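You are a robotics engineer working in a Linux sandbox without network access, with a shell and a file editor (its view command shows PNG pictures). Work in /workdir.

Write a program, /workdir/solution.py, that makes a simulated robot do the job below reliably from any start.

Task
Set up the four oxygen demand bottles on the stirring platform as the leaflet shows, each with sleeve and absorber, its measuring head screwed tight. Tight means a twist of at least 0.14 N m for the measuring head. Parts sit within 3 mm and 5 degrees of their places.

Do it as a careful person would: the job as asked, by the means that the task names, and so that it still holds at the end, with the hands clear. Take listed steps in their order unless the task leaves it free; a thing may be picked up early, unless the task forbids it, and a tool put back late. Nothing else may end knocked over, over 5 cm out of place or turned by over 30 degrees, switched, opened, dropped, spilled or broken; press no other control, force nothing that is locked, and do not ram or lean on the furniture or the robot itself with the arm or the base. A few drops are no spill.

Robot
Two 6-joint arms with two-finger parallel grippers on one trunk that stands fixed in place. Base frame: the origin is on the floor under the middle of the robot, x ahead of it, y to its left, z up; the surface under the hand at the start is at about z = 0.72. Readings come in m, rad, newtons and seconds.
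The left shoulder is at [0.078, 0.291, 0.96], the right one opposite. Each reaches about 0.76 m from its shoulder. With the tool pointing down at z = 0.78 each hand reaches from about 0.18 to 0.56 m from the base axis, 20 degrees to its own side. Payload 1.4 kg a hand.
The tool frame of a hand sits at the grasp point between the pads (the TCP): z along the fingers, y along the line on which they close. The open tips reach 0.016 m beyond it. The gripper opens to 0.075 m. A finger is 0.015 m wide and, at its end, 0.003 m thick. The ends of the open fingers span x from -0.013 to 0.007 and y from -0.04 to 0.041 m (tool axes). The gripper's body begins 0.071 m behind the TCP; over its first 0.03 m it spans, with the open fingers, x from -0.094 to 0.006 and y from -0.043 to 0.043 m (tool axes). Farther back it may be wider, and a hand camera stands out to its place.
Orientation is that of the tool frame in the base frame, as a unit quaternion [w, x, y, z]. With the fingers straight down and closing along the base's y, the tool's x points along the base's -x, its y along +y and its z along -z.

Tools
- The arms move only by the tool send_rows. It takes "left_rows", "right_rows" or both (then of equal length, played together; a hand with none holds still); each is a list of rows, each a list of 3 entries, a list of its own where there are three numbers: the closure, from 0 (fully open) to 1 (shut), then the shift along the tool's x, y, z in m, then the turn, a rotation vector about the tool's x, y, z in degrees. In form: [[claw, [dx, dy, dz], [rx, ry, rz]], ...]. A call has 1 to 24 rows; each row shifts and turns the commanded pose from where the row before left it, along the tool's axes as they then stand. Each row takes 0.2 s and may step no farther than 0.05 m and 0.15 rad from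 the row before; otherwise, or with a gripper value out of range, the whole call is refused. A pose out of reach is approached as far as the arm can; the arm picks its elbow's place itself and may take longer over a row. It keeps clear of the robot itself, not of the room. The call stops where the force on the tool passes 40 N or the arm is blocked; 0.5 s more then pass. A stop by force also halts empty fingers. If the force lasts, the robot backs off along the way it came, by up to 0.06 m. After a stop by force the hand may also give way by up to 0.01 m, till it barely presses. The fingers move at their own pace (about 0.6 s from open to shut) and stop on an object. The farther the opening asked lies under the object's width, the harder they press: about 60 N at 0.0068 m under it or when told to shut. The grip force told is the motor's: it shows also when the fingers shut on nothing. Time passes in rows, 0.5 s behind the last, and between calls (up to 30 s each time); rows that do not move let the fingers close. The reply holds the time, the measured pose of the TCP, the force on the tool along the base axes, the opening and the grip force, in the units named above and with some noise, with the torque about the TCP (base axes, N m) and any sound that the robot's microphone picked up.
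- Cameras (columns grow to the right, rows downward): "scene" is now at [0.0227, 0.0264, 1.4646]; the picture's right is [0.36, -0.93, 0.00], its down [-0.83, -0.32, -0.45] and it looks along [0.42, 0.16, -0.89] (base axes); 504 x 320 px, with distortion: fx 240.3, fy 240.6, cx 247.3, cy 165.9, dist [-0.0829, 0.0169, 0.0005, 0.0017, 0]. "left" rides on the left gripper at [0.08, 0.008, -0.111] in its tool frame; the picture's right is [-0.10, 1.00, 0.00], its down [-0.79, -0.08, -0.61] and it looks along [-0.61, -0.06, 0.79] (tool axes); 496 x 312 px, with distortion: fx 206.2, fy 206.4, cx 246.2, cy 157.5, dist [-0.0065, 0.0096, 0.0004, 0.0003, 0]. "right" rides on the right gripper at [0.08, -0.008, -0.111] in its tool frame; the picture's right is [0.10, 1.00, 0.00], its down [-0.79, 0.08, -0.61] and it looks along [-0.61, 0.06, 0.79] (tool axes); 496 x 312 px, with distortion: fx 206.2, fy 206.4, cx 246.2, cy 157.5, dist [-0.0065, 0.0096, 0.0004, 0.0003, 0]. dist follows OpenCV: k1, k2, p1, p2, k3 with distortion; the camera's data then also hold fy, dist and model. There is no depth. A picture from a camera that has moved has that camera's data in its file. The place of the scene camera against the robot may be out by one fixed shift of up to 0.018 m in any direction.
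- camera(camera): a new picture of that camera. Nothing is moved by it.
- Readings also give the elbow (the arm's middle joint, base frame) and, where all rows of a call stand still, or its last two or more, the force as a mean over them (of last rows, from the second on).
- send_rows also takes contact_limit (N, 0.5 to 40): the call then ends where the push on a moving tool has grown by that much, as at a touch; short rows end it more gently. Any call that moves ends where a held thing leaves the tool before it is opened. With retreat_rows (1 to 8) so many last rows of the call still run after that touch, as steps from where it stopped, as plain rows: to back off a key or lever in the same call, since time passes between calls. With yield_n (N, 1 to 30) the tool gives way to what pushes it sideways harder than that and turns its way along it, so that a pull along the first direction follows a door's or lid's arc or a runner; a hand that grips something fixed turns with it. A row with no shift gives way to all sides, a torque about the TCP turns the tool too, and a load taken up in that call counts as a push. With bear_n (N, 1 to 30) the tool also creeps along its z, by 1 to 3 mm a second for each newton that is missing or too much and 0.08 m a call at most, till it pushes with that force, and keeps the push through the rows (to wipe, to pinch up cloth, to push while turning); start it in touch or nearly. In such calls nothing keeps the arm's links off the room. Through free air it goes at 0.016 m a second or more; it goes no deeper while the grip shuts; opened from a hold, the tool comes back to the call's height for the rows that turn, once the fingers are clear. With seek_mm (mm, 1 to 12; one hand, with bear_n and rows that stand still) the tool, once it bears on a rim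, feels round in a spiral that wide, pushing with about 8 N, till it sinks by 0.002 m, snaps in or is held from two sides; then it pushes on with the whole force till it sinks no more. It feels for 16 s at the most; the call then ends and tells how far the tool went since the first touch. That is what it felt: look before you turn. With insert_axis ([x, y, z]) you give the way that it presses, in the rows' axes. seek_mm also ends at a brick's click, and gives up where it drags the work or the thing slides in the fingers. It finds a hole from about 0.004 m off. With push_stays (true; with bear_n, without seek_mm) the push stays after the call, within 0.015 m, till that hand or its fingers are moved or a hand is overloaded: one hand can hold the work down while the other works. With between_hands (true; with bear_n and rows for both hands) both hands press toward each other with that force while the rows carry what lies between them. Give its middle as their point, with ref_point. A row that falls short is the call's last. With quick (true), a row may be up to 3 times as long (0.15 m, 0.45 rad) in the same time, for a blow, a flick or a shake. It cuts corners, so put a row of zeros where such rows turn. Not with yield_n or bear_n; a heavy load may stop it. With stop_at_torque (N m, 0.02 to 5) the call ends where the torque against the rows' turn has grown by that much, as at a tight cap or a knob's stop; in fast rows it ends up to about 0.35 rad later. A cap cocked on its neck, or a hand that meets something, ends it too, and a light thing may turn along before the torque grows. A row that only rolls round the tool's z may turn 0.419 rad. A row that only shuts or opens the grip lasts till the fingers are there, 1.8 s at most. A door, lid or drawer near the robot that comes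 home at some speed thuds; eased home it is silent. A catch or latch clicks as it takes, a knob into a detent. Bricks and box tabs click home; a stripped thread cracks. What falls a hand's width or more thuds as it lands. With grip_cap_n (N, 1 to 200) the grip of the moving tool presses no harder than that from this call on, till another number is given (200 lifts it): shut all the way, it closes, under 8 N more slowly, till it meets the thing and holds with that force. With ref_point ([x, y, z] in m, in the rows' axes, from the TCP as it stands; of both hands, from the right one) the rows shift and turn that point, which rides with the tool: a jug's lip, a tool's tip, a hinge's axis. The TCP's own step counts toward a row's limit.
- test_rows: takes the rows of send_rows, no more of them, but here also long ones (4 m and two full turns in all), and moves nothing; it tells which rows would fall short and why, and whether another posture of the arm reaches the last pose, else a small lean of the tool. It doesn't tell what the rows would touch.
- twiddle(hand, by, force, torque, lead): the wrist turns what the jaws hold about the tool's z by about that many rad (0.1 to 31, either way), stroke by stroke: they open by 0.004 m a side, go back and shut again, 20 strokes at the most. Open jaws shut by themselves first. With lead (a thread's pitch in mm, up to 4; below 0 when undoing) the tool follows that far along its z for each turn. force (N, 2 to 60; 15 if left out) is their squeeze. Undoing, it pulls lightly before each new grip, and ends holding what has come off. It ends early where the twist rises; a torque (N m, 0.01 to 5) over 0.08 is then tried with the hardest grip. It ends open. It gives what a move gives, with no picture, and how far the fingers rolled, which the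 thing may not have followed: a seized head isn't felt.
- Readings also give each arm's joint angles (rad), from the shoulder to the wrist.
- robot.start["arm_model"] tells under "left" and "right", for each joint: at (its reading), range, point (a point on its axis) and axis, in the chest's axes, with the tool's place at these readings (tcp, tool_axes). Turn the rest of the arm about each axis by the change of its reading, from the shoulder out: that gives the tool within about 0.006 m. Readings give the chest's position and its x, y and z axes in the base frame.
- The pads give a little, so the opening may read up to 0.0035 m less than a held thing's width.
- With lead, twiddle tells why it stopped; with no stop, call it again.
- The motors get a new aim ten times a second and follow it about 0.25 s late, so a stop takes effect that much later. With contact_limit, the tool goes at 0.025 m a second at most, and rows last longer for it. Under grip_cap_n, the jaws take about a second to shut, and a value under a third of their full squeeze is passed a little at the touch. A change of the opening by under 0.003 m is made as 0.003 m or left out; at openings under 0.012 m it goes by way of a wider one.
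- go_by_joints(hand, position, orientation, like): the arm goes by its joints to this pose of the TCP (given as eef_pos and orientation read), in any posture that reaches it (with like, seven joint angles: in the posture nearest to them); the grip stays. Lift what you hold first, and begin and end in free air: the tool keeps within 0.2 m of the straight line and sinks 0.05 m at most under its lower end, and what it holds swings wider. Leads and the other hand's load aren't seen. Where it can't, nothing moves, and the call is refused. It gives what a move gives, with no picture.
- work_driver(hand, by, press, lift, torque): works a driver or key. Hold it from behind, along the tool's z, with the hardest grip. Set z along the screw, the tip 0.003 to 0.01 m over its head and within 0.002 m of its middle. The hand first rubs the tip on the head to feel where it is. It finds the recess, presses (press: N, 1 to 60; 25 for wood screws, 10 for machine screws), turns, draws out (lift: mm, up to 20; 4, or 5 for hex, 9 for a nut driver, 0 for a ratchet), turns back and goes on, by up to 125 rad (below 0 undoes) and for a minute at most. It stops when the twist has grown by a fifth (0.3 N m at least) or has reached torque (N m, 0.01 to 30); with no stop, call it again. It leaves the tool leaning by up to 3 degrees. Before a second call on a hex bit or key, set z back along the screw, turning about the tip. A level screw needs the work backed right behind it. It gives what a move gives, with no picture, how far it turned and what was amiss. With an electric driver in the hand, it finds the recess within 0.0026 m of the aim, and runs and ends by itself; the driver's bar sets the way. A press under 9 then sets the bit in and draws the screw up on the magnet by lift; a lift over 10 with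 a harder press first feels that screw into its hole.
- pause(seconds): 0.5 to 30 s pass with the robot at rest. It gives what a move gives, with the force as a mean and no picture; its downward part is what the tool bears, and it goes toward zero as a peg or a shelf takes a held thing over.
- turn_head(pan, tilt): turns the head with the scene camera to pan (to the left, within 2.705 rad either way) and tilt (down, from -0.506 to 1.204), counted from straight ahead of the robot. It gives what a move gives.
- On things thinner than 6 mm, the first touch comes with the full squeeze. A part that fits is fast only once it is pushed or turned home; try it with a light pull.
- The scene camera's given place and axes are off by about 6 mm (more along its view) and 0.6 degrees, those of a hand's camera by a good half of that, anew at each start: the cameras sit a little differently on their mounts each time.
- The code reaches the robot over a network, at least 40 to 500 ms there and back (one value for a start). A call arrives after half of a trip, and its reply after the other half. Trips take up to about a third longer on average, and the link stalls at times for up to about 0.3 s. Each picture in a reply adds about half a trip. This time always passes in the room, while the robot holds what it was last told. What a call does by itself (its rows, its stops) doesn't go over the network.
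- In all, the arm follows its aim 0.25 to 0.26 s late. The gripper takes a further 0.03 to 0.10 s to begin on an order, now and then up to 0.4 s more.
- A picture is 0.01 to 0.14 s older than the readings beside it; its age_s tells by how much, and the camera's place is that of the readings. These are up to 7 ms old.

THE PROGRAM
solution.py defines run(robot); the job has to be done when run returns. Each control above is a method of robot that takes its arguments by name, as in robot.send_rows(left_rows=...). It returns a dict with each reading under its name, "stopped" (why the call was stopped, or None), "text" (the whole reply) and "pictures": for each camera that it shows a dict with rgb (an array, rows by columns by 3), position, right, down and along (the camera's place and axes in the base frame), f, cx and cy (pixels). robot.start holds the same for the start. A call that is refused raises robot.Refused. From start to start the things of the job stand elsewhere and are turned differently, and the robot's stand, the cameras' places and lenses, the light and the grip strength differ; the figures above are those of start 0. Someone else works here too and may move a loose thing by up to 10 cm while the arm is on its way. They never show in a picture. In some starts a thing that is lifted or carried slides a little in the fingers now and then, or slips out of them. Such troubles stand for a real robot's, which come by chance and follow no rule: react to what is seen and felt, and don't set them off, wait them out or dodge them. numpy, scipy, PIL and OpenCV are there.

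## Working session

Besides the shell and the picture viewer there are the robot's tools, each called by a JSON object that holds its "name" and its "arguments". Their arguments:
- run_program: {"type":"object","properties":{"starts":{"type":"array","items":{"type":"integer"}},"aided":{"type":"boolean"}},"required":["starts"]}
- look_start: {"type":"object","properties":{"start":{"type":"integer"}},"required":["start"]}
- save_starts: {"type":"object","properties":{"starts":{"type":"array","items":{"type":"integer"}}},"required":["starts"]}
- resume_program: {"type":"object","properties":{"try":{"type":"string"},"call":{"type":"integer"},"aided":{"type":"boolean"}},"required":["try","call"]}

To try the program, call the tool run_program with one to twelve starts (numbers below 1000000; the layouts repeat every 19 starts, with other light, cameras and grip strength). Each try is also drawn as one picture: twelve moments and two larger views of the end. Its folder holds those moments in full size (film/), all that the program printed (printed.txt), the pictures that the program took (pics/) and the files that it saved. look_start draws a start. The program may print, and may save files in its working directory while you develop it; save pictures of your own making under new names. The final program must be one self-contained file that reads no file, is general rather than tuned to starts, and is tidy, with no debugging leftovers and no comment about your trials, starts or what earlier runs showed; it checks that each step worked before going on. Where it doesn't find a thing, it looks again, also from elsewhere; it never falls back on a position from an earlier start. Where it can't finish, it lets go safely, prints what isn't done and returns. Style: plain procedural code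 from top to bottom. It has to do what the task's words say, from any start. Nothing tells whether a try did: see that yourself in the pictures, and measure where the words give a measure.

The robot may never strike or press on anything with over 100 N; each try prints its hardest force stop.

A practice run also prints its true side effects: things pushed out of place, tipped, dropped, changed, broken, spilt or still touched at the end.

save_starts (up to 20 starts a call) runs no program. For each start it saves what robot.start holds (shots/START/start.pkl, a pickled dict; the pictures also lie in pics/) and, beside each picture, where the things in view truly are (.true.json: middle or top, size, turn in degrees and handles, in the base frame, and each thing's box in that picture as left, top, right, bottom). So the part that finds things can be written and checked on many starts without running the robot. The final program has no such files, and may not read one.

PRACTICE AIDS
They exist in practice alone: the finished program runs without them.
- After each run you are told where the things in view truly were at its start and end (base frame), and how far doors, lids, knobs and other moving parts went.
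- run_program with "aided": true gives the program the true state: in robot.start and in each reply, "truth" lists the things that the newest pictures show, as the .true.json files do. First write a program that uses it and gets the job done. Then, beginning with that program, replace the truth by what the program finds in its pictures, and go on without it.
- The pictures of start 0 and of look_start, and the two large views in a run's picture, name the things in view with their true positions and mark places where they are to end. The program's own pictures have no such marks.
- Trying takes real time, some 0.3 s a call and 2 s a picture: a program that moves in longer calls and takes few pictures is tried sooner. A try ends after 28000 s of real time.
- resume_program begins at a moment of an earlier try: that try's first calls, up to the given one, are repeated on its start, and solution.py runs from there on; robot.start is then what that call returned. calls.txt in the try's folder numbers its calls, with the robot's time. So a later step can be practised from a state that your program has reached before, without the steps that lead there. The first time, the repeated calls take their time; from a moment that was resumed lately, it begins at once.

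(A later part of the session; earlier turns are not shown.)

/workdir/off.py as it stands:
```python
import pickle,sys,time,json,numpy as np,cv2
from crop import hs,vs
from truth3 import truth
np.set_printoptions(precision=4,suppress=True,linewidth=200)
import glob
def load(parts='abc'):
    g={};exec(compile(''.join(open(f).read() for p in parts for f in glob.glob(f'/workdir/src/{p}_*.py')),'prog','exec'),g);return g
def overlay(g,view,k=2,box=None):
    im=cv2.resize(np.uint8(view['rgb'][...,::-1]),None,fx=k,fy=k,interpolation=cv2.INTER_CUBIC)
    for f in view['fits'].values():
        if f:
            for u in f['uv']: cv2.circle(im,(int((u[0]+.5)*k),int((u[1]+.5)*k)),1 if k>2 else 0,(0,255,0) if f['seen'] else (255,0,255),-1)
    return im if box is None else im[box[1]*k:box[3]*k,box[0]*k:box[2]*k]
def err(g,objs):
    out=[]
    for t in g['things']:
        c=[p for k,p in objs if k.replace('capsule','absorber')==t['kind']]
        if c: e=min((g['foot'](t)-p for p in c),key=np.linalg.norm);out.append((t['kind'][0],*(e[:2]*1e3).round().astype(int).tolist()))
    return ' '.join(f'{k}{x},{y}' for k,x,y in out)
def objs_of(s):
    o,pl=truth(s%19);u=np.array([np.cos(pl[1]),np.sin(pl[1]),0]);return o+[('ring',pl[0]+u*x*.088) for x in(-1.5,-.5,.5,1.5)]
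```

```bash
cd /workdir; cat src/*.py > /tmp/build.py; cmp /tmp/build.py solution.py && cmp solution.py solution_048.py && echo same; wc -l solution.py; python3 -m py_compile solution.py && echo compiles; grep -n "open(\|pickle\|np.load\|imread\|imwrite\|truth" solution.py | head
```

```text
same
2262 solution.py
compiles
```

```bash
cd /workdir; grep -n "^def " solution.py | head -200; sed -n 1,60p solution.py
```

```text
102:def rotation(vector):
106:def unit(vectors):
110:def ramp(value, zero, one):
114:def wrapped(angle):
118:def heading(angle):
122:def bearing(start, end):
126:def distance(a, b):
130:def shoulder(hand):
134:def tool(azimuth, tilt):
141:def azimuth_and_tilt(axes):
146:def upright(axis):
150:def pitch(axis, azimuth):
155:def aligned(axis, azimuth):
163:def fallen_frames(kind, step):
169:def resting_feet(kind, spots, axis):
176:def forward(hand, q):
192:def inverse(hand, point, axes):
214:def arm_balls(hand, point, axes, opening):
228:def box_gap(centres, radii, boxes):
241:def ball_gap(centres, radii, other_centres, other_radii):
250:def new_unknowns(mean, sigma):
258:def loosen(at, sigma):
262:def restate(at, mean, sigma, slopes=None):
271:def begin_belief():
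281:def take_readings(reply):
300:def sag(hand, q, weight):
305:def joint_errors(hand):
312:def true_pose(hand, q):
319:def hand_frame(hand):
327:def joints_for(hand, point, axes):
333:def joint_margin(hand, point, axes):
340:def carried(slopes, lever):
345:def thing_frame(thing):
359:def looseness(thing):
371:def unsettle(thing, share=1.0):
375:def foot(thing):
381:def foot_and_axis(thing):
386:def middle_of(thing):
391:def rest_at(thing, place, frame, sigma, slopes):
398:def every(kind):
402:def loose(kind):
406:def held(hand):
412:def picture_axes(picture):
418:def camera_frame(view):
429:def keep(view):
438:def project(view, points):
450:def pixels(view, points):
454:def sample(image, uv):
462:def blank_out(mask, uv):
466:def free_of_fingers(view):
483:def colour_maps(view):
502:def new_view(camera, picture):
512:def find_edges(view, uv, normals, is_stripe, reach):
530:def fit_edges(view, shape, slopes, prior, x, blur=0.5):
545:def locate_mount(hand, views):
574:def behind(profile, points, eye):
593:def contour(kind, eye, spacing):
625:def body_frame(thing):
633:def whole_arm(hand):
640:def hidden_by_robot(view, points):
655:def outline(view, thing, spacing=2.5):
683:def align(view):
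706:def colour_contrast(view, shape, uv):
713:def border_merit(view, shape, uv):
723:def best_start(view, shape, flow, spread):
737:def fit_score(view, shape, uv, support):
741:def measure(view, thing):
785:def digest(view):
807:def photograph(camera):
811:def look(camera):
815:def shows(view, thing):
820:def shown(marks, cameras):
828:def stencil(kind, axis):
852:def unexplained(view, known):
864:def likeness(views, kind, spots, frames):
885:def add_thing(kind, place, frame):
896:def forget(thing):
904:def confirmed(views, thing):
916:def likely_spots(views, kind, cues):
930:def untaken(kind, spots):
936:def best_foot(views, kind, spots, frame, merit):
948:def detect(views, kind, least):
972:def unchanged(spots):
984:def darker_at_foot(view, absorber):
993:def trial(views, kind, place, frame):
1011:def best_fit(views, kind, spots):
1026:def row_of(kind):
1033:def stand_of(kind, half_length, half_width):
1041:def find_leaflet(view):
1071:def find_holder(view):
1091:def posts(kind, place, axis=UP):
1104:def occupied(clear_at=()):
1113:def obstacles(clear_at=()):
1119:def short_of(start, end, metres, radians):
1126:def play(hand, aims, **options):
1158:def spare_lead(hand):
1164:def follow(hand, goals, press=0.0):
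1178:def line(hand, point, axes, step=0.012, press=0.0):
1187:def lift(hand, rise, step=0.012, press=0.0):
1192:def work_down(hand, drop):
1203:def settle(hand, point, axes, lever=(0, 0, 0), aside=0.0007, above=0.002):
1227:def set_claw(hand, closure, **options):
1232:def gap_of(closure):
1236:def cargo_balls(hand):
1247:def swept_balls(hand, points, axes):
1254:def balls_now(hand):
1258:def to_polar(hand, point, axes):
1266:def from_polar(hand, polar):
1272:def route(hand, corners):
1292:def lowest_route(hand, point, axes):
1309:def travel(hand, point, axes):
1321:def parking_pose(hand):
1325:def go_home(hand):
1338:def park(*hands):
1358:def by_the_tips(slant):
1363:def grip_pose(kind, place, axis, azimuth, slant):
1384:def strain(hand, points, axes, opening, boxes, rise):
1398:def grip_costs(kind, place, axis, boxes):
1418:def best_carry(start, start_costs, end, end_costs):
1428:def part_on(support, kind):
1432:def vacant(kind):
1439:def next_carry(kind):
1463:def bare_spots(view, part, axis):
1481:def plan_detour(part, view, end, later):
1506:def pinch_pose(middle, azimuth, tilt):
1515:def plan_shift(part, view):
1538:def with_bottles_in(clear_at):
1547:def shut_in(part):
1554:def viewpoint(hand, spot, beside=None, steepness=0.15):
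1582:def turning_pose(head, azimuth, tilt, height, short):
1588:def turning_costs(hand, head, height, short):
1595:def plan_strokes(head):
1611:def holding_pose(bottle, azimuth, tilt):
1616:def balls_as_read(hand, points, axes, opening):
1628:def holding_costs(hand, bottle, failed):
1639:def plan_tightening(head, failed):
1681:def wake_up(robot):
1703:def sweep_bench(hand, poses):
1714:def missing():
1718:def overview():
1725:def close_up(hand, spot, steep=False):
1732:def doubtful():
1738:def find_again(views, kind):
1767:def search(views):
1785:def survey():
1805:def attach(thing, hand):
1817:def detach(thing, support, frame=np.eye(3)):
1828:def stand(thing, support):
1836:def holding(hand, kind):
1840:def close_in(hand, kind, marks, pose, hover):
1861:def take(part, hand, azimuth, slant):
1879:def held_at(hand, place, azimuth, axis=UP):
1887:def watch(hand, spot):
1899:def line_up(hand, place, way, cameras, support, aside):
1916:def lower(hand, place, way, slack):
1926:def insert(hand, support, way, cameras):
1955:def let_go(hand, support, frame=np.eye(3)):
1965:def inspect(thing):
1972:def plugged(view, sleeve):
1980:def seated(part, support, cameras):
1998:def put_on(hand, support, azimuth):
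2012:def put_down(hand, place, azimuth, frame):
2030:def carry_out(part, support, carry):
2046:def recover(part, hand):
2055:def review():
2063:def shift(part):
2082:def move_aside(part, end, later):
2091:def fill(kind):
2102:def turn(hand, head, grip, start, end, press=0.0, lead=0.0):
2110:def shaken(head):
2120:def regrip(hand, head, grip, start, end):
2130:def slack_of(head):
2135:def run_down(head, total, press):
2164:def tighten(head, plan):
2195:def screw_on(head):
2213:def clear_the_way():
2222:def follow_leaflet():
2237:def shortfalls():
2252:def run(robot):
"""Set up four oxygen demand bottles on the stirring platform.

The parts are found in the pictures by colour and outline. One Kalman filter holds their places
together with the errors of the arms and cameras, and every picture refines it. Following the
leaflet, the bottles go into the rings, the sleeves into the necks and the absorbers into the
sleeves; then each head is run down its thread and tightened, where there is room with the other
hand holding the bottle. A part that is moved or falls is looked for and taken up again.
"""
import itertools
import re

import cv2
import numpy as np
from numpy.lib.stride_tricks import sliding_window_view
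from scipy.linalg import block_diag
from scipy.spatial.transform import Rotation

UP = np.array([0.0, 0.0, 1.0])
TABLE = 0.72
SIDE = {'left': 1.0, 'right': -1.0}
OTHER = {'left': 'right', 'right': 'left'}

# Every part is round. Profiles are (radius, height) in mm, from the foot up the outside.
# The collar is the dark foot of a head, and all that shows well of one that stands on its top.
KINDS = ('ring', 'head', 'sleeve', 'bottle', 'absorber')
PROFILE = {kind: np.array(points) / 1000 for kind, points in {
    'ring': [[29, 0], [35.1, 0], [35.1, 14], [30.7, 14], [29, 0]],
    'head': [[0, 0], [22.4, 0], [23.65, 1], [23.65, 17], [25.85, 17.1], [25.9, 49.8], [23, 54],
             [0, 54]],
    'sleeve': [[0, 0], [6.9, 0], [9.7, 4.5], [9.7, 34.1], [15.1, 34.1], [15.1, 37], [10.9, 37],
               [10.9, 46], [7.8, 46], [6.5, 45], [6.5, 4], [0, 4]],
    'bottle': [[0, 0], [24.6, 0], [26.8, 1.9], [26.8, 82.4], [24.2, 91], [19.3, 99], [14.7, 104.5],
               [14.9, 112.5], [15.5, 113], [15.5, 122], [14.7, 125], [11.5, 125], [11.5, 100],
               [0, 100]],
    'absorber': [[0, 0], [5.93, 0], [5.93, 49.5], [5.5, 50], [0, 50]],
    'collar': [[0, 0], [22.4, 0], [23.65, 1], [23.65, 17], [0, 17]],
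}.items()}
CREASES = {'ring': [1, 2, 3], 'head': [4], 'sleeve': [8], 'bottle': [11]}
STRIPES = {'absorber': np.arange(0.008, 0.033, 0.004)}
SOFTNESS = dict.fromkeys(PROFILE, 0.0002) | {'bottle': 0.0005, 'absorber': 0.0001}
RADIUS = {kind: profile[:, 0].max() for kind, profile in PROFILE.items()}
HEIGHT = {kind: profile[:, 1].max() for kind, profile in PROFILE.items()}
LEVEL = {'ring': TABLE + 0.028, 'head': TABLE, 'sleeve': TABLE, 'bottle': TABLE,
         'absorber': TABLE + 0.007}

# The angles from upright at which a fallen part may come to rest.
FALLEN = {'ring': [], 'bottle': [90], 'sleeve': [80.5], 'absorber': [90], 'head': [90, 180]}

# How a part is held: the closure before the grip, the squeeze, the least opening in the grip, its
# weight, how far above the grip the hand is clear of it, and how far the grip's height may be out.
GRIP = {kind: dict(zip(('claw', 'squeeze', 'least', 'weight', 'hover', 'leeway'), values))
        for kind, values in {'bottle': (0.0, 60, 0.04, 2.5, 0.08, 0.004),
                             'sleeve': (0.3, 3, 0.008, 0.0, 0.045, 0.0015),
                             'absorber': (0.5, 10, 0.006, 0.0, 0.035, 0.0012),
                             'head': (0.0, 60, 0.04, 0.6, 0.05, 0.0025)}.items()}

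# What a part goes onto; the height of its foot over that thing's foot when it is clear of it, at
# its rim, to be let go and at rest; and how far from the middle it may be lowered.
FIT = {kind: dict(zip(('on', 'clear', 'rim', 'let go', 'rest', 'aside'), values))
       for kind, values in {'bottle': ('ring', 0.014, 0.014, -0.002, 0.0, 0.0013),
```

```bash
cd /workdir; sed -n 60,100p solution.py; sed -n 210,248p solution.py; sed -n 1088,1118p solution.py; sed -n 1355,1462p solution.py
```

```text
       for kind, values in {'bottle': ('ring', 0.014, 0.014, -0.002, 0.0, 0.0013),
                            'sleeve': ('bottle', 0.125, 0.125, 0.099, 0.091, 0.0012),
                            'absorber': ('sleeve', 0.046, 0.046, 0.011, 0.004, 0.0007),
                            'head': ('bottle', 0.145, 0.128, 0.116, 0.119, 0.001)}.items()}
SCREWED_HEIGHT, THREAD_TURN, THREAD_LEAD = 0.111, 4 * np.pi, 0.004 / (2 * np.pi)

# The arms, in joint angles from the shoulder to the wrist.
LOWEST = np.array([-1.7, -1.4, 0.48, -1.47, 0.25, -1.95])
HIGHEST = np.array([2.0, 1.9, 2.85, 1.47, 2.9, 1.95])
STIFFNESS = np.array([80.0, 80.0, 80.0, 10.0, 10.0, 10.0])
FRICTION = np.radians([0.2, 0.55, 0.27, 0.2, 0.2, 0.2])
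PLAY = np.radians([0.17, 0.08, 0.08, 0.12, 0.12, 0.12])
FULL_OPENING = 0.075

# A finger's outline as its camera sees it: x, distance outward from the pad, z (tool axes).
FINGER = np.array([[6.7, 18.4, -39.3], [6.7, 11.4, -22.3], [6.7, 7, -11.4], [6.7, 2.46, 14.9],
                   [6.7, 0, 15.6], [-4.1, 0, 16.7], [-17.9, 0, 1.7], [-44.5, 0, -40.3]]) / 1000

# Balls that cover the hand: x, y, z, radius. Those of a finger count y from its pad.
FINGER_BALLS = np.array([
    [1, 1.5, 13, 3], [3, 3, 2, 4], [-9, 3, 2, 4], [2, 5, -11, 6], [-17, 5, -11, 6], [0, 8, -24, 8],
    [-24, 7, -24, 8], [-4, 11, -39, 11], [-20, 11, -39, 11], [-34, 11, -39, 11], [-6, 12, -56, 13],
    [-28, 12, -56, 13], [-50, 12, -58, 13], [-76, 12, -62, 12]]) / 1000
PALM_BALLS = np.array(
    [[x, y, -76, 13] for x in (-5, -31, -57, -83) for y in (-32, 0, 32)]
    + [[-44, 0, z, 31] for z in (-105, -135, -166, -190)]
    + [[-82, 0, -92, 18], [-90, 0, -166, 36], [-108, 0, -166, 34], [83, 0, -117, 17]]
    + [[x, 0, -120, 8] for x in (5, 25, 45, 62)]) / 1000

# Obstacles are upright rounded boxes: x, y, heading, half length, half width, rounding, top.
CHEST = [0.0, 0.0, 0.0, 0.155, 0.43, 0.0, 0.86]
BODY = [[0.0, 0.0, 0.0, 0.155, 0.43, 0.015, 0.875], [0.0, 0.0, 0.0, 0.0, 0.0, 0.07, 1.5],
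        [0.06, 0.3, 0.0, 0.0, 0.0, 0.075, 1.02], [0.06, -0.3, 0.0, 0.0, 0.0, 0.075, 1.02]]

job = {}
belief = {}
arms = {}
things = []


# ---------------------------------------------------------------- geometry
    return np.stack([-SIDE[hand] * swing, lift, elbow, pitch - lift - elbow + np.pi / 2,
                     np.pi / 2 + SIDE[hand] * yaw, -SIDE[hand] * roll], -1)


def arm_balls(hand, point, axes, opening):
    """Centres and radii of the balls of the fingers, then of the palm, then of the forearm."""
    finger = FINGER_BALLS + [0, opening / 2, 0, 0]
    local = np.vstack([finger, finger * [1, -1, 1, 1], PALM_BALLS])
    q = inverse(hand, point, axes)
    out, lift, fore = heading(-SIDE[hand] * q[..., 0]), q[..., 1:2], q[..., 1:2] + q[..., 2:3]
    elbow = shoulder(hand) + out * (0.02 + 0.264 * np.sin(lift)) + UP * 0.264 * np.cos(lift)
    root = elbow + 0.06 * (UP * np.sin(fore) - out * np.cos(fore))
    along = out * np.sin(fore) + UP * np.cos(fore)
    forearm = np.stack([elbow] + [root + along * d for d in (0.06, 0.12, 0.18, 0.245)], -2)
    centres = point[..., None, :] + local[:, :3] @ np.swapaxes(axes, -1, -2)
    return np.concatenate([centres, forearm], -2), np.r_[local[:, 3], .06, .045, .04, .04, .045]


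def box_gap(centres, radii, boxes):
    """The least distance of each set of balls from the boxes."""
    x, y, angle, length, width, rounding, top = np.reshape(boxes, (-1, 7)).T
    dx, dy = centres[..., 0:1] - x, centres[..., 1:2] - y
    along = np.abs(dx * np.cos(angle) + dy * np.sin(angle)) - length
    across = np.abs(dy * np.cos(angle) - dx * np.sin(angle)) - width
    aside = np.hypot(np.maximum(along, 0), np.maximum(across, 0)) - rounding
    above = centres[..., 2:3] - top
    gap = np.hypot(np.maximum(aside, 0), np.maximum(above, 0))
    gap += np.minimum(np.maximum(aside, above), 0)
    return (gap.min(-1, initial=1.0) - radii).min(-1)


def ball_gap(centres, radii, other_centres, other_radii):
    """The least distance of each set of balls from one other set."""
    squares = ((centres ** 2).sum(-1)[..., None] + (other_centres ** 2).sum(-1)
               - 2 * centres @ other_centres.T)
    return (np.sqrt(np.maximum(squares, 0)) - radii[:, None] - other_radii).min((-1, -2))


# ---------------------------------------------------------------- what the robot believes
    return [[*middle[:2], angles[best[1]], 0.1, 0.02, 0.001, middle[2]]] * int(merit[best] > 0.55)


def posts(kind, place, axis=UP):
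    """The boxes that a part takes up."""
    radius, half = RADIUS[kind], HEIGHT[kind] / 2
    if not upright(axis):
        x, y, z = place + axis * half
        return [[x, y, np.arctan2(axis[1], axis[0]), (half - radius / 2) * np.hypot(*axis[:2]), 0,
                 radius, z + max(radius, -axis[2] * half)]]
    steps = [(radius, 2 * half)]
    if kind == 'bottle':
        steps = [(0.028, 0.09), (0.022, 0.1), (0.016, 0.125)]
    return [[place[0], place[1], 0, 0, 0, radius, place[2] + top] for radius, top in steps]


def occupied(clear_at=()):
    """Boxes for the platform and for the things at rest, but for those at some places."""
    boxes = stand_of('ring', 0.185, 0.055)
    for thing in things:
        if not thing['hand'] and all(distance(foot(thing), place) > 0.02 for place in clear_at):
            boxes += posts(thing['kind'], foot(thing), thing['frame'][:, 2])
    return boxes


def obstacles(clear_at=()):
    return BODY + job['leaflet'] + job['racks'] + occupied(clear_at)


# ---------------------------------------------------------------- moving

STROKES = [(0.005, 3, 0), (0.011, 3, 1), (0.012, 2, 3)]


def by_the_tips(slant):
    """Whether a slant is among those that reach farthest along the bench."""
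    return np.abs(slant - np.radians(66)) < 0.05


def grip_pose(kind, place, axis, azimuth, slant):
    """The hand's pose for gripping a part, with the fingers at a slant to its axis.

    Small parts go between the tips, and so does a head at the slants that reach farthest.
    """
    azimuth, slant = np.broadcast_arrays(aligned(axis, azimuth), slant)
    axes = tool(azimuth, slant - pitch(axis, azimuth))
    cos, sin, degrees = np.cos(slant), np.sin(slant), np.degrees(slant)
    x, z, height = 0 * cos, 0 * cos, 0 * cos + 0.077
    if kind == 'head':
        z = 0.019 * by_the_tips(slant)
        height = np.interp(np.abs(degrees), [100, 120], [0.038, 0.026]) + z / 2
    elif kind != 'bottle':
        x = 0.0067 * sin - 0.002 * cos
        z = 0.012 - 0.006 * ramp(np.abs(degrees), 60, 72) * (kind == 'sleeve')
        tips = 0.016 * cos + np.maximum(0.0067 * sin, -0.004 * sin)
        height = (0.028 if kind == 'sleeve' else 0.038) + tips - x * sin - z * cos
    gripped = place + height[..., None] * axis
    return gripped - x[..., None] * axes[..., 0] - z[..., None] * axes[..., 2], axes


def strain(hand, points, axes, opening, boxes, rise):
    """A cost for working at each pose; infinite where the hand doesn't fit in or doesn't reach."""
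    margin = np.minimum(*[joint_margin(hand, points + UP * z, axes) for z in (0, rise)])
    cost, within = np.full(margin.shape, np.inf), (margin > 0.005) & (axes[..., 2, 2] < 0.02)
    centres, radii = arm_balls(hand, points[within], axes[within], opening)
    above = centres[..., 2] - radii - TABLE
    above[:, :2 * len(FINGER_BALLS)] += 0.003
    gap = np.minimum(box_gap(centres, radii, boxes), above.min(-1))
    over_racks = above[:, 2 * len(FINGER_BALLS):].min(-1)
    cost[within] = np.where(gap > 0.003, 4 * np.exp(-gap / 0.008) + ramp(over_racks, 0.035, 0.01)
                            + 2 * np.exp(-margin[within] / 0.08), np.inf)
    return cost


def grip_costs(kind, place, axis, boxes):
    """The cost of gripping a part by hand, slant and turn; what has failed there costs more."""
    costs = []
    for hand in SIDE:
        azimuths = aligned(axis, bearing(shoulder(hand), place) + TURNS)
        tilts = wrapped(SLANTS[:, None] - pitch(axis, azimuths))
        easy = np.abs(tilts - 0.4) < 1.2
        points, axes = grip_pose(kind, place, axis, azimuths, SLANTS[:, None])
        cost = np.where(easy, 0.4 * TURNS ** 2 + 0.4 * (tilts - 0.45) ** 2, np.inf)
        cost[easy] += strain(hand, points[easy], axes[easy], gap_of(GRIP[kind]['claw']), boxes,
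                             max(GRIP[kind]['hover'], 0.05))
        cost += by_the_tips(SLANTS[:, None]) * (kind == 'head')
        for spot, same_hand, slant, azimuth in job['failed'][kind]:
            unlike = (((SLANTS[:, None] - slant) / 0.2) ** 2
                      + ((azimuths - aligned(axis, azimuth)) / 0.3) ** 2)
            cost += (distance(spot, place) < 0.02) * (0.5 + (hand == same_hand) * np.exp(-unlike))
        costs.append(cost)
    return np.array(costs)


def best_carry(start, start_costs, end, end_costs):
    """The cheapest hand, slant and azimuths for carrying a part between two places."""
    total = start_costs.min(-1) + end_costs.min(-1)
    best = np.unravel_index(total.argmin(), total.shape)
    hand = list(SIDE)[best[0]]
    return {'cost': total.min(), 'hand': hand, 'slant': SLANTS[best[1]], 'end': end,
            'take': bearing(shoulder(hand), start) + TURNS[start_costs[best].argmin()],
            'give': bearing(shoulder(hand), end) + TURNS[end_costs[best].argmin()]}


def part_on(support, kind):
    return next((thing for thing in every(kind) if thing['on'] is support), None)


def vacant(kind):
    """What still waits for a part of this kind, from the side farthest from where those stand."""
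    supports = [thing for thing in every(FIT[kind]['on'])
                if (thing['on'] or kind == 'bottle') and not part_on(thing, kind)]
    return sorted(supports, key=lambda thing: foot(thing)[1], reverse=kind in ('absorber', 'head'))


def next_carry(kind):
    """The part to take next, so that the others can follow, its support and how to carry it."""
    parts, supports, filled, carries = loose(kind), vacant(kind), [], []
    for part, support in itertools.product(parts, supports):
        if distance(foot(part), foot(support)) < 0.03:
            parts, supports = [part], [support]
    for support in supports[:len(parts)]:
        end = foot(support) + UP * FIT[kind]['let go']
        gone = [foot(part) for part in parts if filled]
        there = grip_costs(kind, end, UP, obstacles(gone + [end]) + filled)
        carries.append([])
        for part in parts:
            here = grip_costs(kind, *foot_and_axis(part), obstacles(gone + [foot(part)]) + filled)
            carry = best_carry(foot(part), here, end, there)
            carry['least'] = min(carry['cost'], here.min() + there.min() + DETOUR,
                                 100 if filled else 1000)
            carry['direct'] = carry['cost'] < here.min() + there.min() + DETOUR
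            carries[-1].append(carry)
        filled = filled + posts(kind, end)
    order = min(itertools.permutations(range(len(parts)), len(carries)),
                key=lambda order: sum(row[i]['least'] for row, i in zip(carries, order)))
    return parts[order[0]], supports[0], carries[0][order[0]]
```

```bash
cd /workdir; cat show.py; N=1 K=1.3 C=2 python3 show.py 050_start8567 196 203; cat e26.py; ls -d */050_start8567* 050_start8567* 2>/dev/null
```

```text
from off import *
import os
def run_dir(r): return sorted(glob.glob(f'/workdir/runs/{r}*'))[0]
def data(r):
    d=run_dir(r);D=pickle.load(open(d+'/data.pkl','rb'));files=sorted(glob.glob(d+'/pics/*.png'),key=lambda f:int(os.path.basename(f).split('_')[0]));files=[f for f in files if not os.path.basename(f).startswith('000_')]
    calls=[i+1 for i,(n,k,r) in enumerate(D['log']) if n=='camera'];files=files[len(files)-len(calls):];D['file']=dict(zip(calls,files));return D
def pic(D,n,k=2,box=None,dots=True):
    im=cv2.imread(D['file'][n]);im=(255*(im/255.)**.75).astype(np.uint8);im=cv2.resize(im,None,fx=k,fy=k,interpolation=cv2.INTER_CUBIC)
    for name,f in D['fits'].get(n,{}).items() if dots else []:
        c=(0,255,0) if f['seen'] else (255,0,255)
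        for u in f['uv']: cv2.circle(im,(int((u[0]+.5)*k),int((u[1]+.5)*k)),1 if k>2 else 0,c,-1)
        u=f['uv'][f['uv'][:,1].argmin()]*k;cv2.putText(im,f"{name} {f.get('score',0)*100:.0f}",(int(u[0])-25,int(u[1])-4),0,.38,(0,255,255),1)
    if box: im=im[int(box[1]*k):int(box[3]*k),int(box[0]*k):int(box[2]*k)].copy()
    cv2.putText(im,str(n),(3,14),0,.5,(0,0,255),2);return im
if __name__=='__main__':
    a=sys.argv[1:];D=data(a[0]);k=float(os.environ.get('K',1.5));box=eval(os.environ.get('B','None'));c=int(os.environ.get('C',2));ims=[pic(D,int(n),k,box,not os.environ.get('N')) for n in a[1:]]
    cv2.imwrite('/workdir/v/x.png',vs([hs(ims[i:i+c]) for i in range(0,len(ims),c)]))


plain_fill = fill
DEV['most'] = 9


def awkward(part, rng):
    home = foot(part)
    boxes = obstacles([home])
    flat = job['leaflet'] + job['racks'] + occupied([home])
    here = grip_costs('sleeve', home, UP, boxes)
    bench = cv2.convexHull(np.float32(job['homes'][:, :2]))
    frames, spare = fallen_frames('sleeve', 5), None
    for _ in range(260):
        spot = home + heading(np.array(rng.uniform(0, 7))) * rng.uniform(0.03, 0.15)
        frame = frames[rng.integers(len(frames))]
        place = resting_feet('sleeve', spot, frame[:, 2])
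        pts = (place + np.outer([0, .5, 1], frame[:, 2]) * 0.046) * [1, 1, 0] + UP * TABLE
        if (spot[0] < 0.23 or box_gap(pts, 0.015, flat) < 0.004 or cv2.pointPolygonTest(bench, tuple(spot[:2]), True) < -0.02
                or np.isfinite(grip_costs('sleeve', place, frame[:, 2], boxes).min()) and spare):
            continue
        for h in (0.015, 0.035, 0.055):
            c = best_carry(home, here, place + UP * h, grip_costs('sleeve', place + UP * h, frame[:, 2], boxes))
            if np.isfinite(c['cost']):
                c['frame'] = frame
                if np.isinf(grip_costs('sleeve', place, frame[:, 2], boxes).min()):
                    return c
                spare = c
                break
    return spare


def fill(kind):
    if kind == 'absorber':
        raise SystemError('sleeves done')
    if kind == 'sleeve' and all(upright(t['frame'][:, 2]) for t in loose(kind)) and DEV.get('dropped', 0) < 4 and DEV.get('left') != len(loose(kind)):
        DEV['dropped'], DEV['left'] = DEV.get('dropped', 0) + 1, len(loose(kind))
        part = next_carry(kind)[0]
        c = awkward(part, np.random.default_rng(len(DEV['log'])))
        if c and take(part, c['hand'], c['take'], c['slant']):
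            hand = c['hand']
            pose = held_at(hand, c['end'], c['give'], c['frame'][:, 2])[:2]
            travel(hand, pose[0] + UP * 0.03, pose[1])
            line(hand, *pose)
            say('DROP', tag(part), middle_of(part), c['frame'][:, 2].round(2))
            forget(part)
            set_claw(hand, 0.3)
            lift(hand, 0.04)
            review()
            if not loose(kind):
                return
    say('TRUTH', [(np.round(x['centre'], 3).tolist(), x['tilt']) for x in DEV['truth'] or [] if x['name'] == 'rubber sleeve' and x['centre'][2] < .8])
    return plain_fill(kind)


spy('shift', lambda r, part: say('shifted', r))
spy('put_down', lambda r, *a: say('put_down', r))
runs/050_start8567
```

View /workdir/v/x.png

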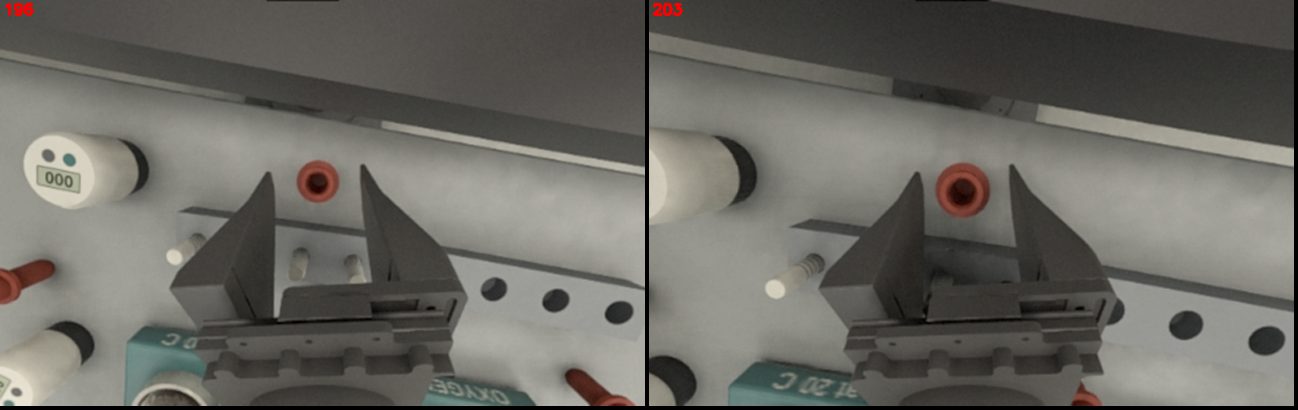

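```bash
cd /workdir; ls runs/050_start8567 runs/050_start8567/film; sed -n 185,215p runs/050_start8567/calls.txt | cut -c1-220; grep -n "" runs/050_start8567/printed.txt | sed -n 1,400p | grep -E "#(18[0-9]|19[0-9]|20[0-9]|21[0-5])" | cut -c1-220
```

```text
runs/050_start8567:
calls.txt
data.pkl
dev.txt
film
film.png
pics
printed.txt
solution.py

runs/050_start8567/film:
00_0s.png
01_34s.png
02_86s.png
03_127s.png
04_206s.png
05_284s.png
06_416s.png
07_581s.png
08_690s.png
09_809s.png
10_883s.png
11_1022s.png
185 285.5 s send_rows
186 286.5 s send_rows
187 289.3 s send_rows
188 289.4 s camera
189 289.8 s camera
190 297.9 s send_rows
191 300.7 s send_rows
192 301.5 s go_by_joints
193 303.8 s send_rows
194 309.2 s send_rows
195 310.1 s send_rows
196 310.2 s camera
197 312.0 s send_rows
198 313.0 s send_rows
199 314.0 s send_rows
200 315.0 s send_rows
201 316.0 s send_rows
202 317.1 s send_rows
203 317.2 s camera
204 318.4 s send_rows
205 319.4 s send_rows
206 320.4 s send_rows
207 326.5 s send_rows
208 329.2 s send_rows
209 334.6 s send_rows
210 335.9 s send_rows
211 337.3 s send_rows
212 338.5 s send_rows
213 340.1 s send_rows
214 345.5 s send_rows
215 350.9 s send_rows
```

```bash
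cd /workdir; cat t73.py; cat mk.sh; grep -n "strain(\|arm_balls(\|grip_costs(" solution.py; sed -n 1476,1553p solution.py
```

```text
"""Planning only: what becomes of a sleeve that is moved and topples."""
import os;os.environ['OMP_NUM_THREADS']=os.environ['OPENBLAS_NUM_THREADS']='1'
import sys,glob,pickle,time,cv2,numpy as np
np.set_printoptions(precision=3,suppress=True,linewidth=200)
g={};exec(''.join(open(f).read() for f in sorted(glob.glob('/workdir/src/*.py'))),g)
from show import data
UP=g['UP']
def load(D,c):
    st=pickle.loads(D['marks'][c])
    for k in('belief','arms','job'): g[k].clear();g[k].update(st[k])
    g['things'][:]=st['things'];g['job'].setdefault('racks',g['job'].get('rack',[]))
    for h in g['SIDE']: g['arms'][h]['q']=g['inverse'](h,*g['parking_pose'](h))
    v=dict(st['overview'],rgb=g['job']['first picture']);v['free']=g['free_of_fingers'](v);g['job']['overview']=v
    return v
def put(t,place,frame): g['rest_at'](t,place,frame,[.001]*4,np.zeros((3,len(g['belief']['mean']))))
def outcome(view,part,kind):
    steps=''
    for _ in range(4):
        sup=g['vacant'](kind)[0];end=g['foot'](sup)+UP*g['FIT'][kind]['let go']
        there=g['grip_costs'](kind,end,UP,g['obstacles']([end]));here=g['grip_costs'](kind,*g['foot_and_axis'](part),g['obstacles']([g['foot'](part)]))
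        c=g['best_carry'](g['foot'](part),here,end,there)
        if c['cost']<here.min()+there.min()+g['DETOUR']: return steps+'D',c['cost']
        c=g['plan_detour'](part,view,end,g['obstacles'])
        if not np.isfinite(c['cost']): return steps+('S' if g['plan_shift'](part,view) else 'X'),0
        put(part,c['end'],c['frame']);steps+='d'
    return steps+'X',0
def cases(r,kind,n,seed=0):
    D=data(r);rng=np.random.default_rng([seed,int(r[-4:])]);marks=[]
    for c in D['marks'] or []:
        load(D,c)
        if g['loose'](kind) and len(g['every'](kind))==4 and not g['vacant']({'sleeve':'bottle','head':'absorber'}[kind]) and all(t['frame'][2,2]>.9 for t in g['things']): marks.append(c)
    for c in marks[:4]:
        load(D,c);i=[t is g['next_carry'](kind)[0] for t in g['things']].index(True) if 0 else None
        p=g['next_carry'](kind)[0];i=[t is p for t in g['things']].index(True)
        for _ in range(n):
            view=load(D,c);part=g['things'][i];home=g['foot'](part)
            for _ in range(100):
                spot=home+g['heading'](np.array(rng.uniform(0,7)))*rng.uniform(.05,.1)
                frame=g['fallen_frames'](kind,1)[rng.integers(360)] if kind=='sleeve' else np.eye(3)
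                place=g['resting_feet'](kind,spot,frame[:,2]);pts=place+np.outer([0,.5,1],frame[:,2])*g['HEIGHT'][kind]
                boxes=g['job']['leaflet']+g['job']['racks']+g['occupied']([home])
                if spot[0]>.19 and g['box_gap'](pts*[1,1,0]+UP*.72,g['RADIUS'][kind],boxes)>0.002: break
            put(part,place,frame);yield view,part,c,spot,frame,g['box_gap'](pts*[1,1,0]+UP*.72,g['RADIUS'][kind],boxes)
def one(r):
    for view,part,c,spot,frame,gap in cases(r,KIND,N):
        t=time.time();o,cost=outcome(view,part,KIND)
        print(r,int(r[-4:])%19,c,o,round(cost,1),spot[:2],round(np.degrees(np.arctan2(frame[1,2],frame[0,2]))),'gap',round(gap*1e3),round(time.time()-t,1),flush=True)
if __name__=='__main__':
    KIND,N=sys.argv[1],int(sys.argv[2]);R={}
    for d in sorted(glob.glob('runs/039*')+glob.glob('runs/04[367]*')):
        if os.path.exists(d+'/data.pkl') and 'Done' in open(d+'/printed.txt').read(): R[int(d[-4:])%19]=os.path.basename(d)
    print(R,flush=True)
    from multiprocessing import Pool
    Pool(2).map(one,list(R.values()),1)
cd /workdir; cat src/*.py dev.py e18.py $1 > solution.py
214:def arm_balls(hand, point, axes, opening):
635:    centres, radii = arm_balls(hand, *hand_frame(hand)[:2], arms[hand]['opening'])
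1248:    centres, radii = arm_balls(hand, points, axes, arms[hand]['opening'])
1384:def strain(hand, points, axes, opening, boxes, rise):
1388:    centres, radii = arm_balls(hand, points[within], axes[within], opening)
1398:def grip_costs(kind, place, axis, boxes):
1407:        cost[easy] += strain(hand, points[easy], axes[easy], gap_of(GRIP[kind]['claw']), boxes,
1448:        there = grip_costs(kind, end, UP, obstacles(gone + [end]) + filled)
1451:            here = grip_costs(kind, *foot_and_axis(part), obstacles(gone + [foot(part)]) + filled)
1488:    here = grip_costs(kind, start, axis, boxes)
1489:    there = grip_costs(kind, end, UP, later([start, end]))
1497:            carry = best_carry(start, here, stop, grip_costs(kind, stop, frame[:, 2], boxes))
1499:                onward = grip_costs(kind, stop, frame[:, 2], later_boxes)
1525:        costs = strain(hand, *pinch_pose(middle, takes, tilt), gap_of(claw), boxes, 0.05)
1530:            room = strain(hand, points, axes, gap_of(claw), boxes, 0.05)
1549:    now, later = [grip_costs(part['kind'], *foot_and_axis(part), boxes([foot(part)])).min()
1570:    centres, radii = arm_balls(hand, points[best], axes[best], FULL_OPENING)
1571:    other = arm_balls(OTHER[hand], *hand_frame(OTHER[hand])[:2], arms[OTHER[hand]]['opening'])
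1592:    return strain(hand, *poses, gap_of(0.15), obstacles([foot(head)]), 0.035), poses
1623:    centres, radii = arm_balls(hand, points, axes, opening)
1633:    costs = strain(hand, *poses, gap_of(0.1), obstacles([foot(bottle)]), 0.1)
1847:    balls = arm_balls(hand, *pose(), arms[hand]['opening'])
    roughness = sample(rough, pixels(view, spots[:, None] + patch)).max(1)
    plain = roughness < max(np.percentile(roughness, 25) * 1.5, 0.02)
    return spots[plain & ~hidden_by_robot(view, spots[:, None] + patch).any(1)]


def plan_detour(part, view, end, later):
    """How to carry a part to a bare spot, from which it can go on to its end among later boxes.

    A fallen part is laid down there at the heading that suits; this may take more than one detour.
    """
    kind, (start, axis) = part['kind'], foot_and_axis(part)
    boxes, later_boxes = obstacles([start]), later([start])
    here = grip_costs(kind, start, axis, boxes)
    there = grip_costs(kind, end, UP, later([start, end]))
    best = {'cost': np.inf}
    if np.isinf(here.min()):
        return best
    for frame in [np.eye(3)] if upright(axis) else fallen_frames(kind, 30):
        stops = resting_feet(kind, bare_spots(view, part, frame[:, 2]), frame[:, 2])
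        stops = stops[np.argsort(distance(stops, start) + 1.5 * distance(stops, end))]
        for stop in stops[distance(stops, start) > 0.03][:70 if upright(axis) else 25]:
            carry = best_carry(start, here, stop, grip_costs(kind, stop, frame[:, 2], boxes))
            if carry['cost'] < best['cost']:
                onward = grip_costs(kind, stop, frame[:, 2], later_boxes)
                carry['cost'] += min(best_carry(stop, onward, end, there)['cost'],
                                     onward.min() + there.min() + 3 * DETOUR)
                best = min(best, dict(carry, frame=frame), key=lambda option: option['cost'])
    return best


def pinch_pose(middle, azimuth, tilt):
    """The hand's pose for pinching a fallen part from any side, the tips low over the bench."""
    axes = tool(azimuth, tilt)
    point = middle - axes[..., 2] * 0.01
    tips = (axes[..., 2, :] @ FINGER[4:7].T).min(-1)
    point[..., 2] = max(middle[2] - 0.013, TABLE + 0.003) - tips
    return point, axes


def plan_shift(part, view):
    """How to pinch a fallen part, best by its ends, and the pose that lays it out in the open."""
    kind, start, middle = part['kind'], foot(part), middle_of(part)
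    boxes, best = obstacles([start]), (np.inf, None)
    spots = bare_spots(view, part, UP) + UP * (middle[2] - TABLE)
    claws, tilts = {0.0, GRIP[kind]['claw']}, job['random'].uniform(-0.3, 1.1, 40)
    for hand, claw, tilt in itertools.product(SIDE, claws, tilts):
        takes = bearing(shoulder(hand), middle) + TURNS + job['random'].uniform(-0.07, 0.07)
        askew = takes - bearing(start, middle)
        width = HEIGHT[kind] * np.abs(np.sin(askew)) + 2 * RADIUS[kind] * np.abs(np.cos(askew))
        costs = strain(hand, *pinch_pose(middle, takes, tilt), gap_of(claw), boxes, 0.05)
        costs += np.where(width < gap_of(claw) - 0.009, 2 * np.sin(2 * askew) ** 2, np.inf)
        for spot in spots if costs.min() < best[0] else []:
            gives = bearing(shoulder(hand), spot) + TURNS
            points, axes = pinch_pose(spot, gives, tilt)
            room = strain(hand, points, axes, gap_of(claw), boxes, 0.05)
            room += np.minimum(room, 4).mean() + np.sin(TURNS - askew[costs.argmin()]) ** 2
            end = points[room.argmin()], axes[room.argmin()]
            option = (costs.min() + room.min(), (hand, claw, takes[costs.argmin()], tilt, end))
            best = min(best, option, key=lambda option: option[0])
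    return best[1]


def with_bottles_in(clear_at):
    """The obstacles as they will be once the bottles stand in the rings."""
    boxes = obstacles(list(clear_at) + [foot(bottle) for bottle in loose('bottle')])
    for ring in every('ring'):
        if all(distance(foot(ring), place) > 0.02 for place in clear_at):
            boxes = boxes + posts('bottle', foot(ring))
    return boxes


def shut_in(part):
    """Whether it will be much harder to take this part once the bottles are in the rings."""
    now, later = [grip_costs(part['kind'], *foot_and_axis(part), boxes([foot(part)])).min()
                  for boxes in (obstacles, with_bottles_in)]
    return later >= now + 1.2
```

```bash
cd /workdir; sed -n 1803,1880p solution.py; sed -n 1950,2100p solution.py; nproc
```

```text
# ---------------------------------------------------------------- taking and placing

def attach(thing, hand):
    """From now on count a gripped thing from the hand; the pads have centred it between them."""
    (point, axes, hand_slopes), (place, own_axes, slopes) = hand_frame(hand), thing_frame(thing)
    out = unit(np.cross(axes[:, 1], own_axes[:, 2]))
    frame = np.column_stack([out, axes[:, 1], np.cross(out, axes[:, 1])])
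    slopes = frame.T @ (slopes - carried(hand_slopes, place - point))[:3] * [[1], [0], [1]]
    restate(thing['at'], np.r_[(place - point) @ frame * [1, 0, 1], 0, 0],
            [0.0007, 0.0003, 0.0005, 0.008, 0.015], np.eye(5, 3) @ slopes)
    arms[hand]['load'] = GRIP[thing['kind']]['weight']
    thing.update(frame=axes.T @ frame, hand=hand, on=None)


def detach(thing, support, frame=np.eye(3)):
    """A thing that is let go should rest on its support or, without one, on the bench below it."""
    kind, (place, _, slopes) = thing['kind'], thing_frame(support or thing)
    if support:
        place[2] += FIT[kind]['rest']
    else:
        place[2] = resting_feet(kind, place, frame[:, 2])[2]
    rest_at(thing, place, frame, [FIT[kind]['aside']] * 2 + [0.004 if support else 0.0005, 0.02],
            slopes[:3] * [[1], [1], [0]])


def stand(thing, support):
    """Note that a thing is known to rest upright on this support."""
    place, _, slopes = thing_frame(support)
    restate(thing['at'][2:], [place[2] + FIT[thing['kind']]['rest'], 0, 0], [0.0004, 0.006, 0.006],
            slopes[2:5] * [[1], [0], [0]])
    thing['on'] = support


def holding(hand, kind):
    return GRIP[kind]['least'] < arms[hand]['opening'] < 2 * RADIUS[kind] + 0.006


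def close_in(hand, kind, marks, pose, hover):
    """Bring the open fingers down to a pose, if one of the marks shows and there still is room."""
    if not travel(hand, pose()[0] + UP * hover, pose()[1]):
        return False
    if not shown(marks, [hand]) and marks and not shown(marks, [hand]):
        marks[0]['missed'] += 3
        return False
    balls = arm_balls(hand, *pose(), arms[hand]['opening'])
    if marks and box_gap(*balls, obstacles([foot(marks[0])])) < -0.002:
        return False
    settle(hand, pose()[0] + UP * hover, pose()[1], aside=0.002, above=0.004)
    line(hand, *pose())
    leeway = GRIP[kind]['leeway']
    if settle(hand, *pose(), aside=0.0012, above=leeway + 0.001):
        look(hand)
        if settle(hand, *pose(), (0, 0, 0.008), 0.0008, leeway):
            return True
    lift(hand, hover)
    return False


def take(part, hand, azimuth, slant):
    """Grip a part and lift it clear; False, with the hand empty and clear, if that didn't work."""
    kind, grip = part['kind'], GRIP[part['kind']]

    def pose():
        return grip_pose(kind, *foot_and_axis(part), azimuth, slant)

    park(OTHER[hand])
    set_claw(hand, grip['claw'], grip_cap_n=grip['squeeze'])
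    if not close_in(hand, kind, [part], pose, grip['hover']):
        return False
    set_claw(hand, 1.0)
    attach(part, hand)
    if holding(hand, kind):
        lift(hand, 0.045, 0.008)
    return holding(hand, kind)


def held_at(hand, place, azimuth, axis=UP):
    """The hand's pose that gives the held part this place and axis, and the lever to its foot."""
        unsettle(part, 1.5)
        unsettle(support, 0.7)
    return False


def let_go(hand, support, frame=np.eye(3)):
    """Take the weight off the hand, open it and lift it clear of the part."""
    part = held(hand)
    arms[hand]['load'] = 0.0
    lift(hand, 0.0)
    detach(part, support, frame)
    set_claw(hand, GRIP[part['kind']]['claw'])
    lift(hand, GRIP[part['kind']]['hover'], 0.008)


def inspect(thing):
    """Look at a thing with one hand's camera after the other; whether one of them shows it."""
    hands = sorted(SIDE, key=lambda hand: distance(shoulder(hand), foot(thing)))
    return any(shows(view, thing) for hand in hands
               for view in close_up(hand, middle_of(thing), thing['kind'] == 'absorber'))


def plugged(view, sleeve):
    """Whether a view shows a sleeve in whose mouth something covers the red of the bore."""
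    mouth = pixels(view, foot(sleeve)[None] + UP * HEIGHT['sleeve'])
    return (shows(view, sleeve) and view['fits'][id(sleeve)]['share'] > 0.4
            and sample(view['free'], mouth)[0] > 0.99
            and sample(view['maps']['sleeve'], mouth)[0] < 0.1)


def seated(part, support, cameras):
    """Whether some camera shows a part upright in the middle of its support, at its height."""
    for hand in (None, *SIDE):
        detach(part, support)
        views = close_up(hand, middle_of(part)) if hand else [look(camera) for camera in cameras]
        place, axis = foot_and_axis(part)
        right = (distance(place, foot(support)) < 0.0045 and axis[2] > np.cos(0.08)
                 and abs(place[2] - foot(support)[2] - FIT[part['kind']]['rest']) < 0.0035)
        if any(right and shows(view, part) or part['kind'] == 'absorber' and plugged(view, support)
               for view in views):
            if not right:
                detach(part, support)
            stand(part, support)
            return True
    part['missed'] += 3
    return False


def put_on(hand, support, azimuth):
    """Carry the held part to its support, put it in or on, and see that it sits right."""
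    part = held(hand)
    fit = FIT[part['kind']]
    above = held_at(hand, foot(support) + UP * (fit['clear'] + 0.02), azimuth)[:2]
    if not travel(hand, *above) or not holding(hand, part['kind']):
        return False
    cameras = watch(hand, foot(support) + UP * (fit['rim'] + 0.005))
    if not insert(hand, support, (azimuth, UP), cameras) and holding(hand, part['kind']):
        return False
    let_go(hand, support)
    return seated(part, support, cameras)


def put_down(hand, place, azimuth, frame):
    """Stand or lay the held part at a free place, with the axes of this frame."""
    part, way = held(hand), (azimuth, frame[:, 2])
    park(OTHER[hand])
    above = held_at(hand, place + UP * 0.05, *way)[:2]
    if not any(holding(hand, part['kind']) and travel(hand, *above) for _ in range(2)):
        return False
    cameras = watch(hand, place + frame[:, 2] * HEIGHT[part['kind']] / 2 + UP * 0.015)
    if not holding(hand, part['kind']):
        return False
    unsettle(part, 0.7)
    height = 0.027 if part['kind'] == 'absorber' else 0.012
    line_up(hand, lambda: place + UP * height, way, cameras, None, 0.001)
    lower(hand, place - UP * 0.002, way, 0.004)
    let_go(hand, None, frame)
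    return shown([part], cameras)


def carry_out(part, support, carry):
    """Take a part and put it on a support or, without one, on the bench."""
    hand, kind, home, frame = carry['hand'], part['kind'], foot(part), part['frame']
    if not take(part, hand, carry['take'], carry['slant']):
        job['failed'][kind].append((home, hand, carry['slant'], carry['take']))
    elif (put_on(hand, support, carry['give']) if support
          else put_down(hand, carry['end'], carry['give'], carry['frame'])):
        return True
    else:
        job['failed'][kind].append((carry['end'], hand, carry['slant'], carry['give']))
    if part['hand'] and holding(hand, kind):
        put_down(hand, home, carry['take'], frame)
    recover(part, hand)
    return False


def recover(part, hand):
    """After a failed step, get the hand empty and clear."""
    if part['hand']:
        arms[hand]['load'] = 0.0
        forget(part)
        set_claw(hand, GRIP[part['kind']]['claw'])
        lift(hand, GRIP[part['kind']]['hover'])


def review():
    """Strike off what is no longer at its place and look for it; False if something stays lost."""
    for thing in doubtful():
        if not inspect(thing):
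            forget(thing)
    return not missing() or search([overview()])


def shift(part):
    """Try to lay out in the open a part that has no square grip; False if there is no way."""
    kind, plan = part['kind'], plan_shift(part, overview())
    if not plan:
        return False
    hand, claw, azimuth, tilt, (point, axes) = plan
    set_claw(hand, claw, grip_cap_n=GRIP[kind]['squeeze'])
    if close_in(hand, kind, [part], lambda: pinch_pose(middle_of(part), azimuth, tilt), 0.05):
        set_claw(hand, 1.0)
        forget(part)
        lift(hand, 0.06, 0.008)
        if arms[hand]['opening'] > GRIP[kind]['least'] and travel(hand, point + UP * 0.05, axes):
            look(hand)
            line(hand, point + UP * 0.003, axes, 0.008)
        set_claw(hand, claw)
        lift(hand, 0.05, 0.008)
    return True


def move_aside(part, end, later):
    """Bring a part to where it is easier to take; False if there is no way to."""
    carry = plan_detour(part, overview(), end, later)
    if np.isfinite(carry['cost']):
        carry_out(part, None, carry)
        return True
    return part['kind'] != 'bottle' and not upright(foot_and_axis(part)[1]) and shift(part)


def fill(kind):
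    """Bring a part of this kind to the next support that waits for one, or else a step nearer."""
    part, support, carry = next_carry(kind)
    if carry['direct']:
        carry_out(part, support, carry)
    else:
        move_aside(part, carry['end'], obstacles)


# ---------------------------------------------------------------- screwing
2
```

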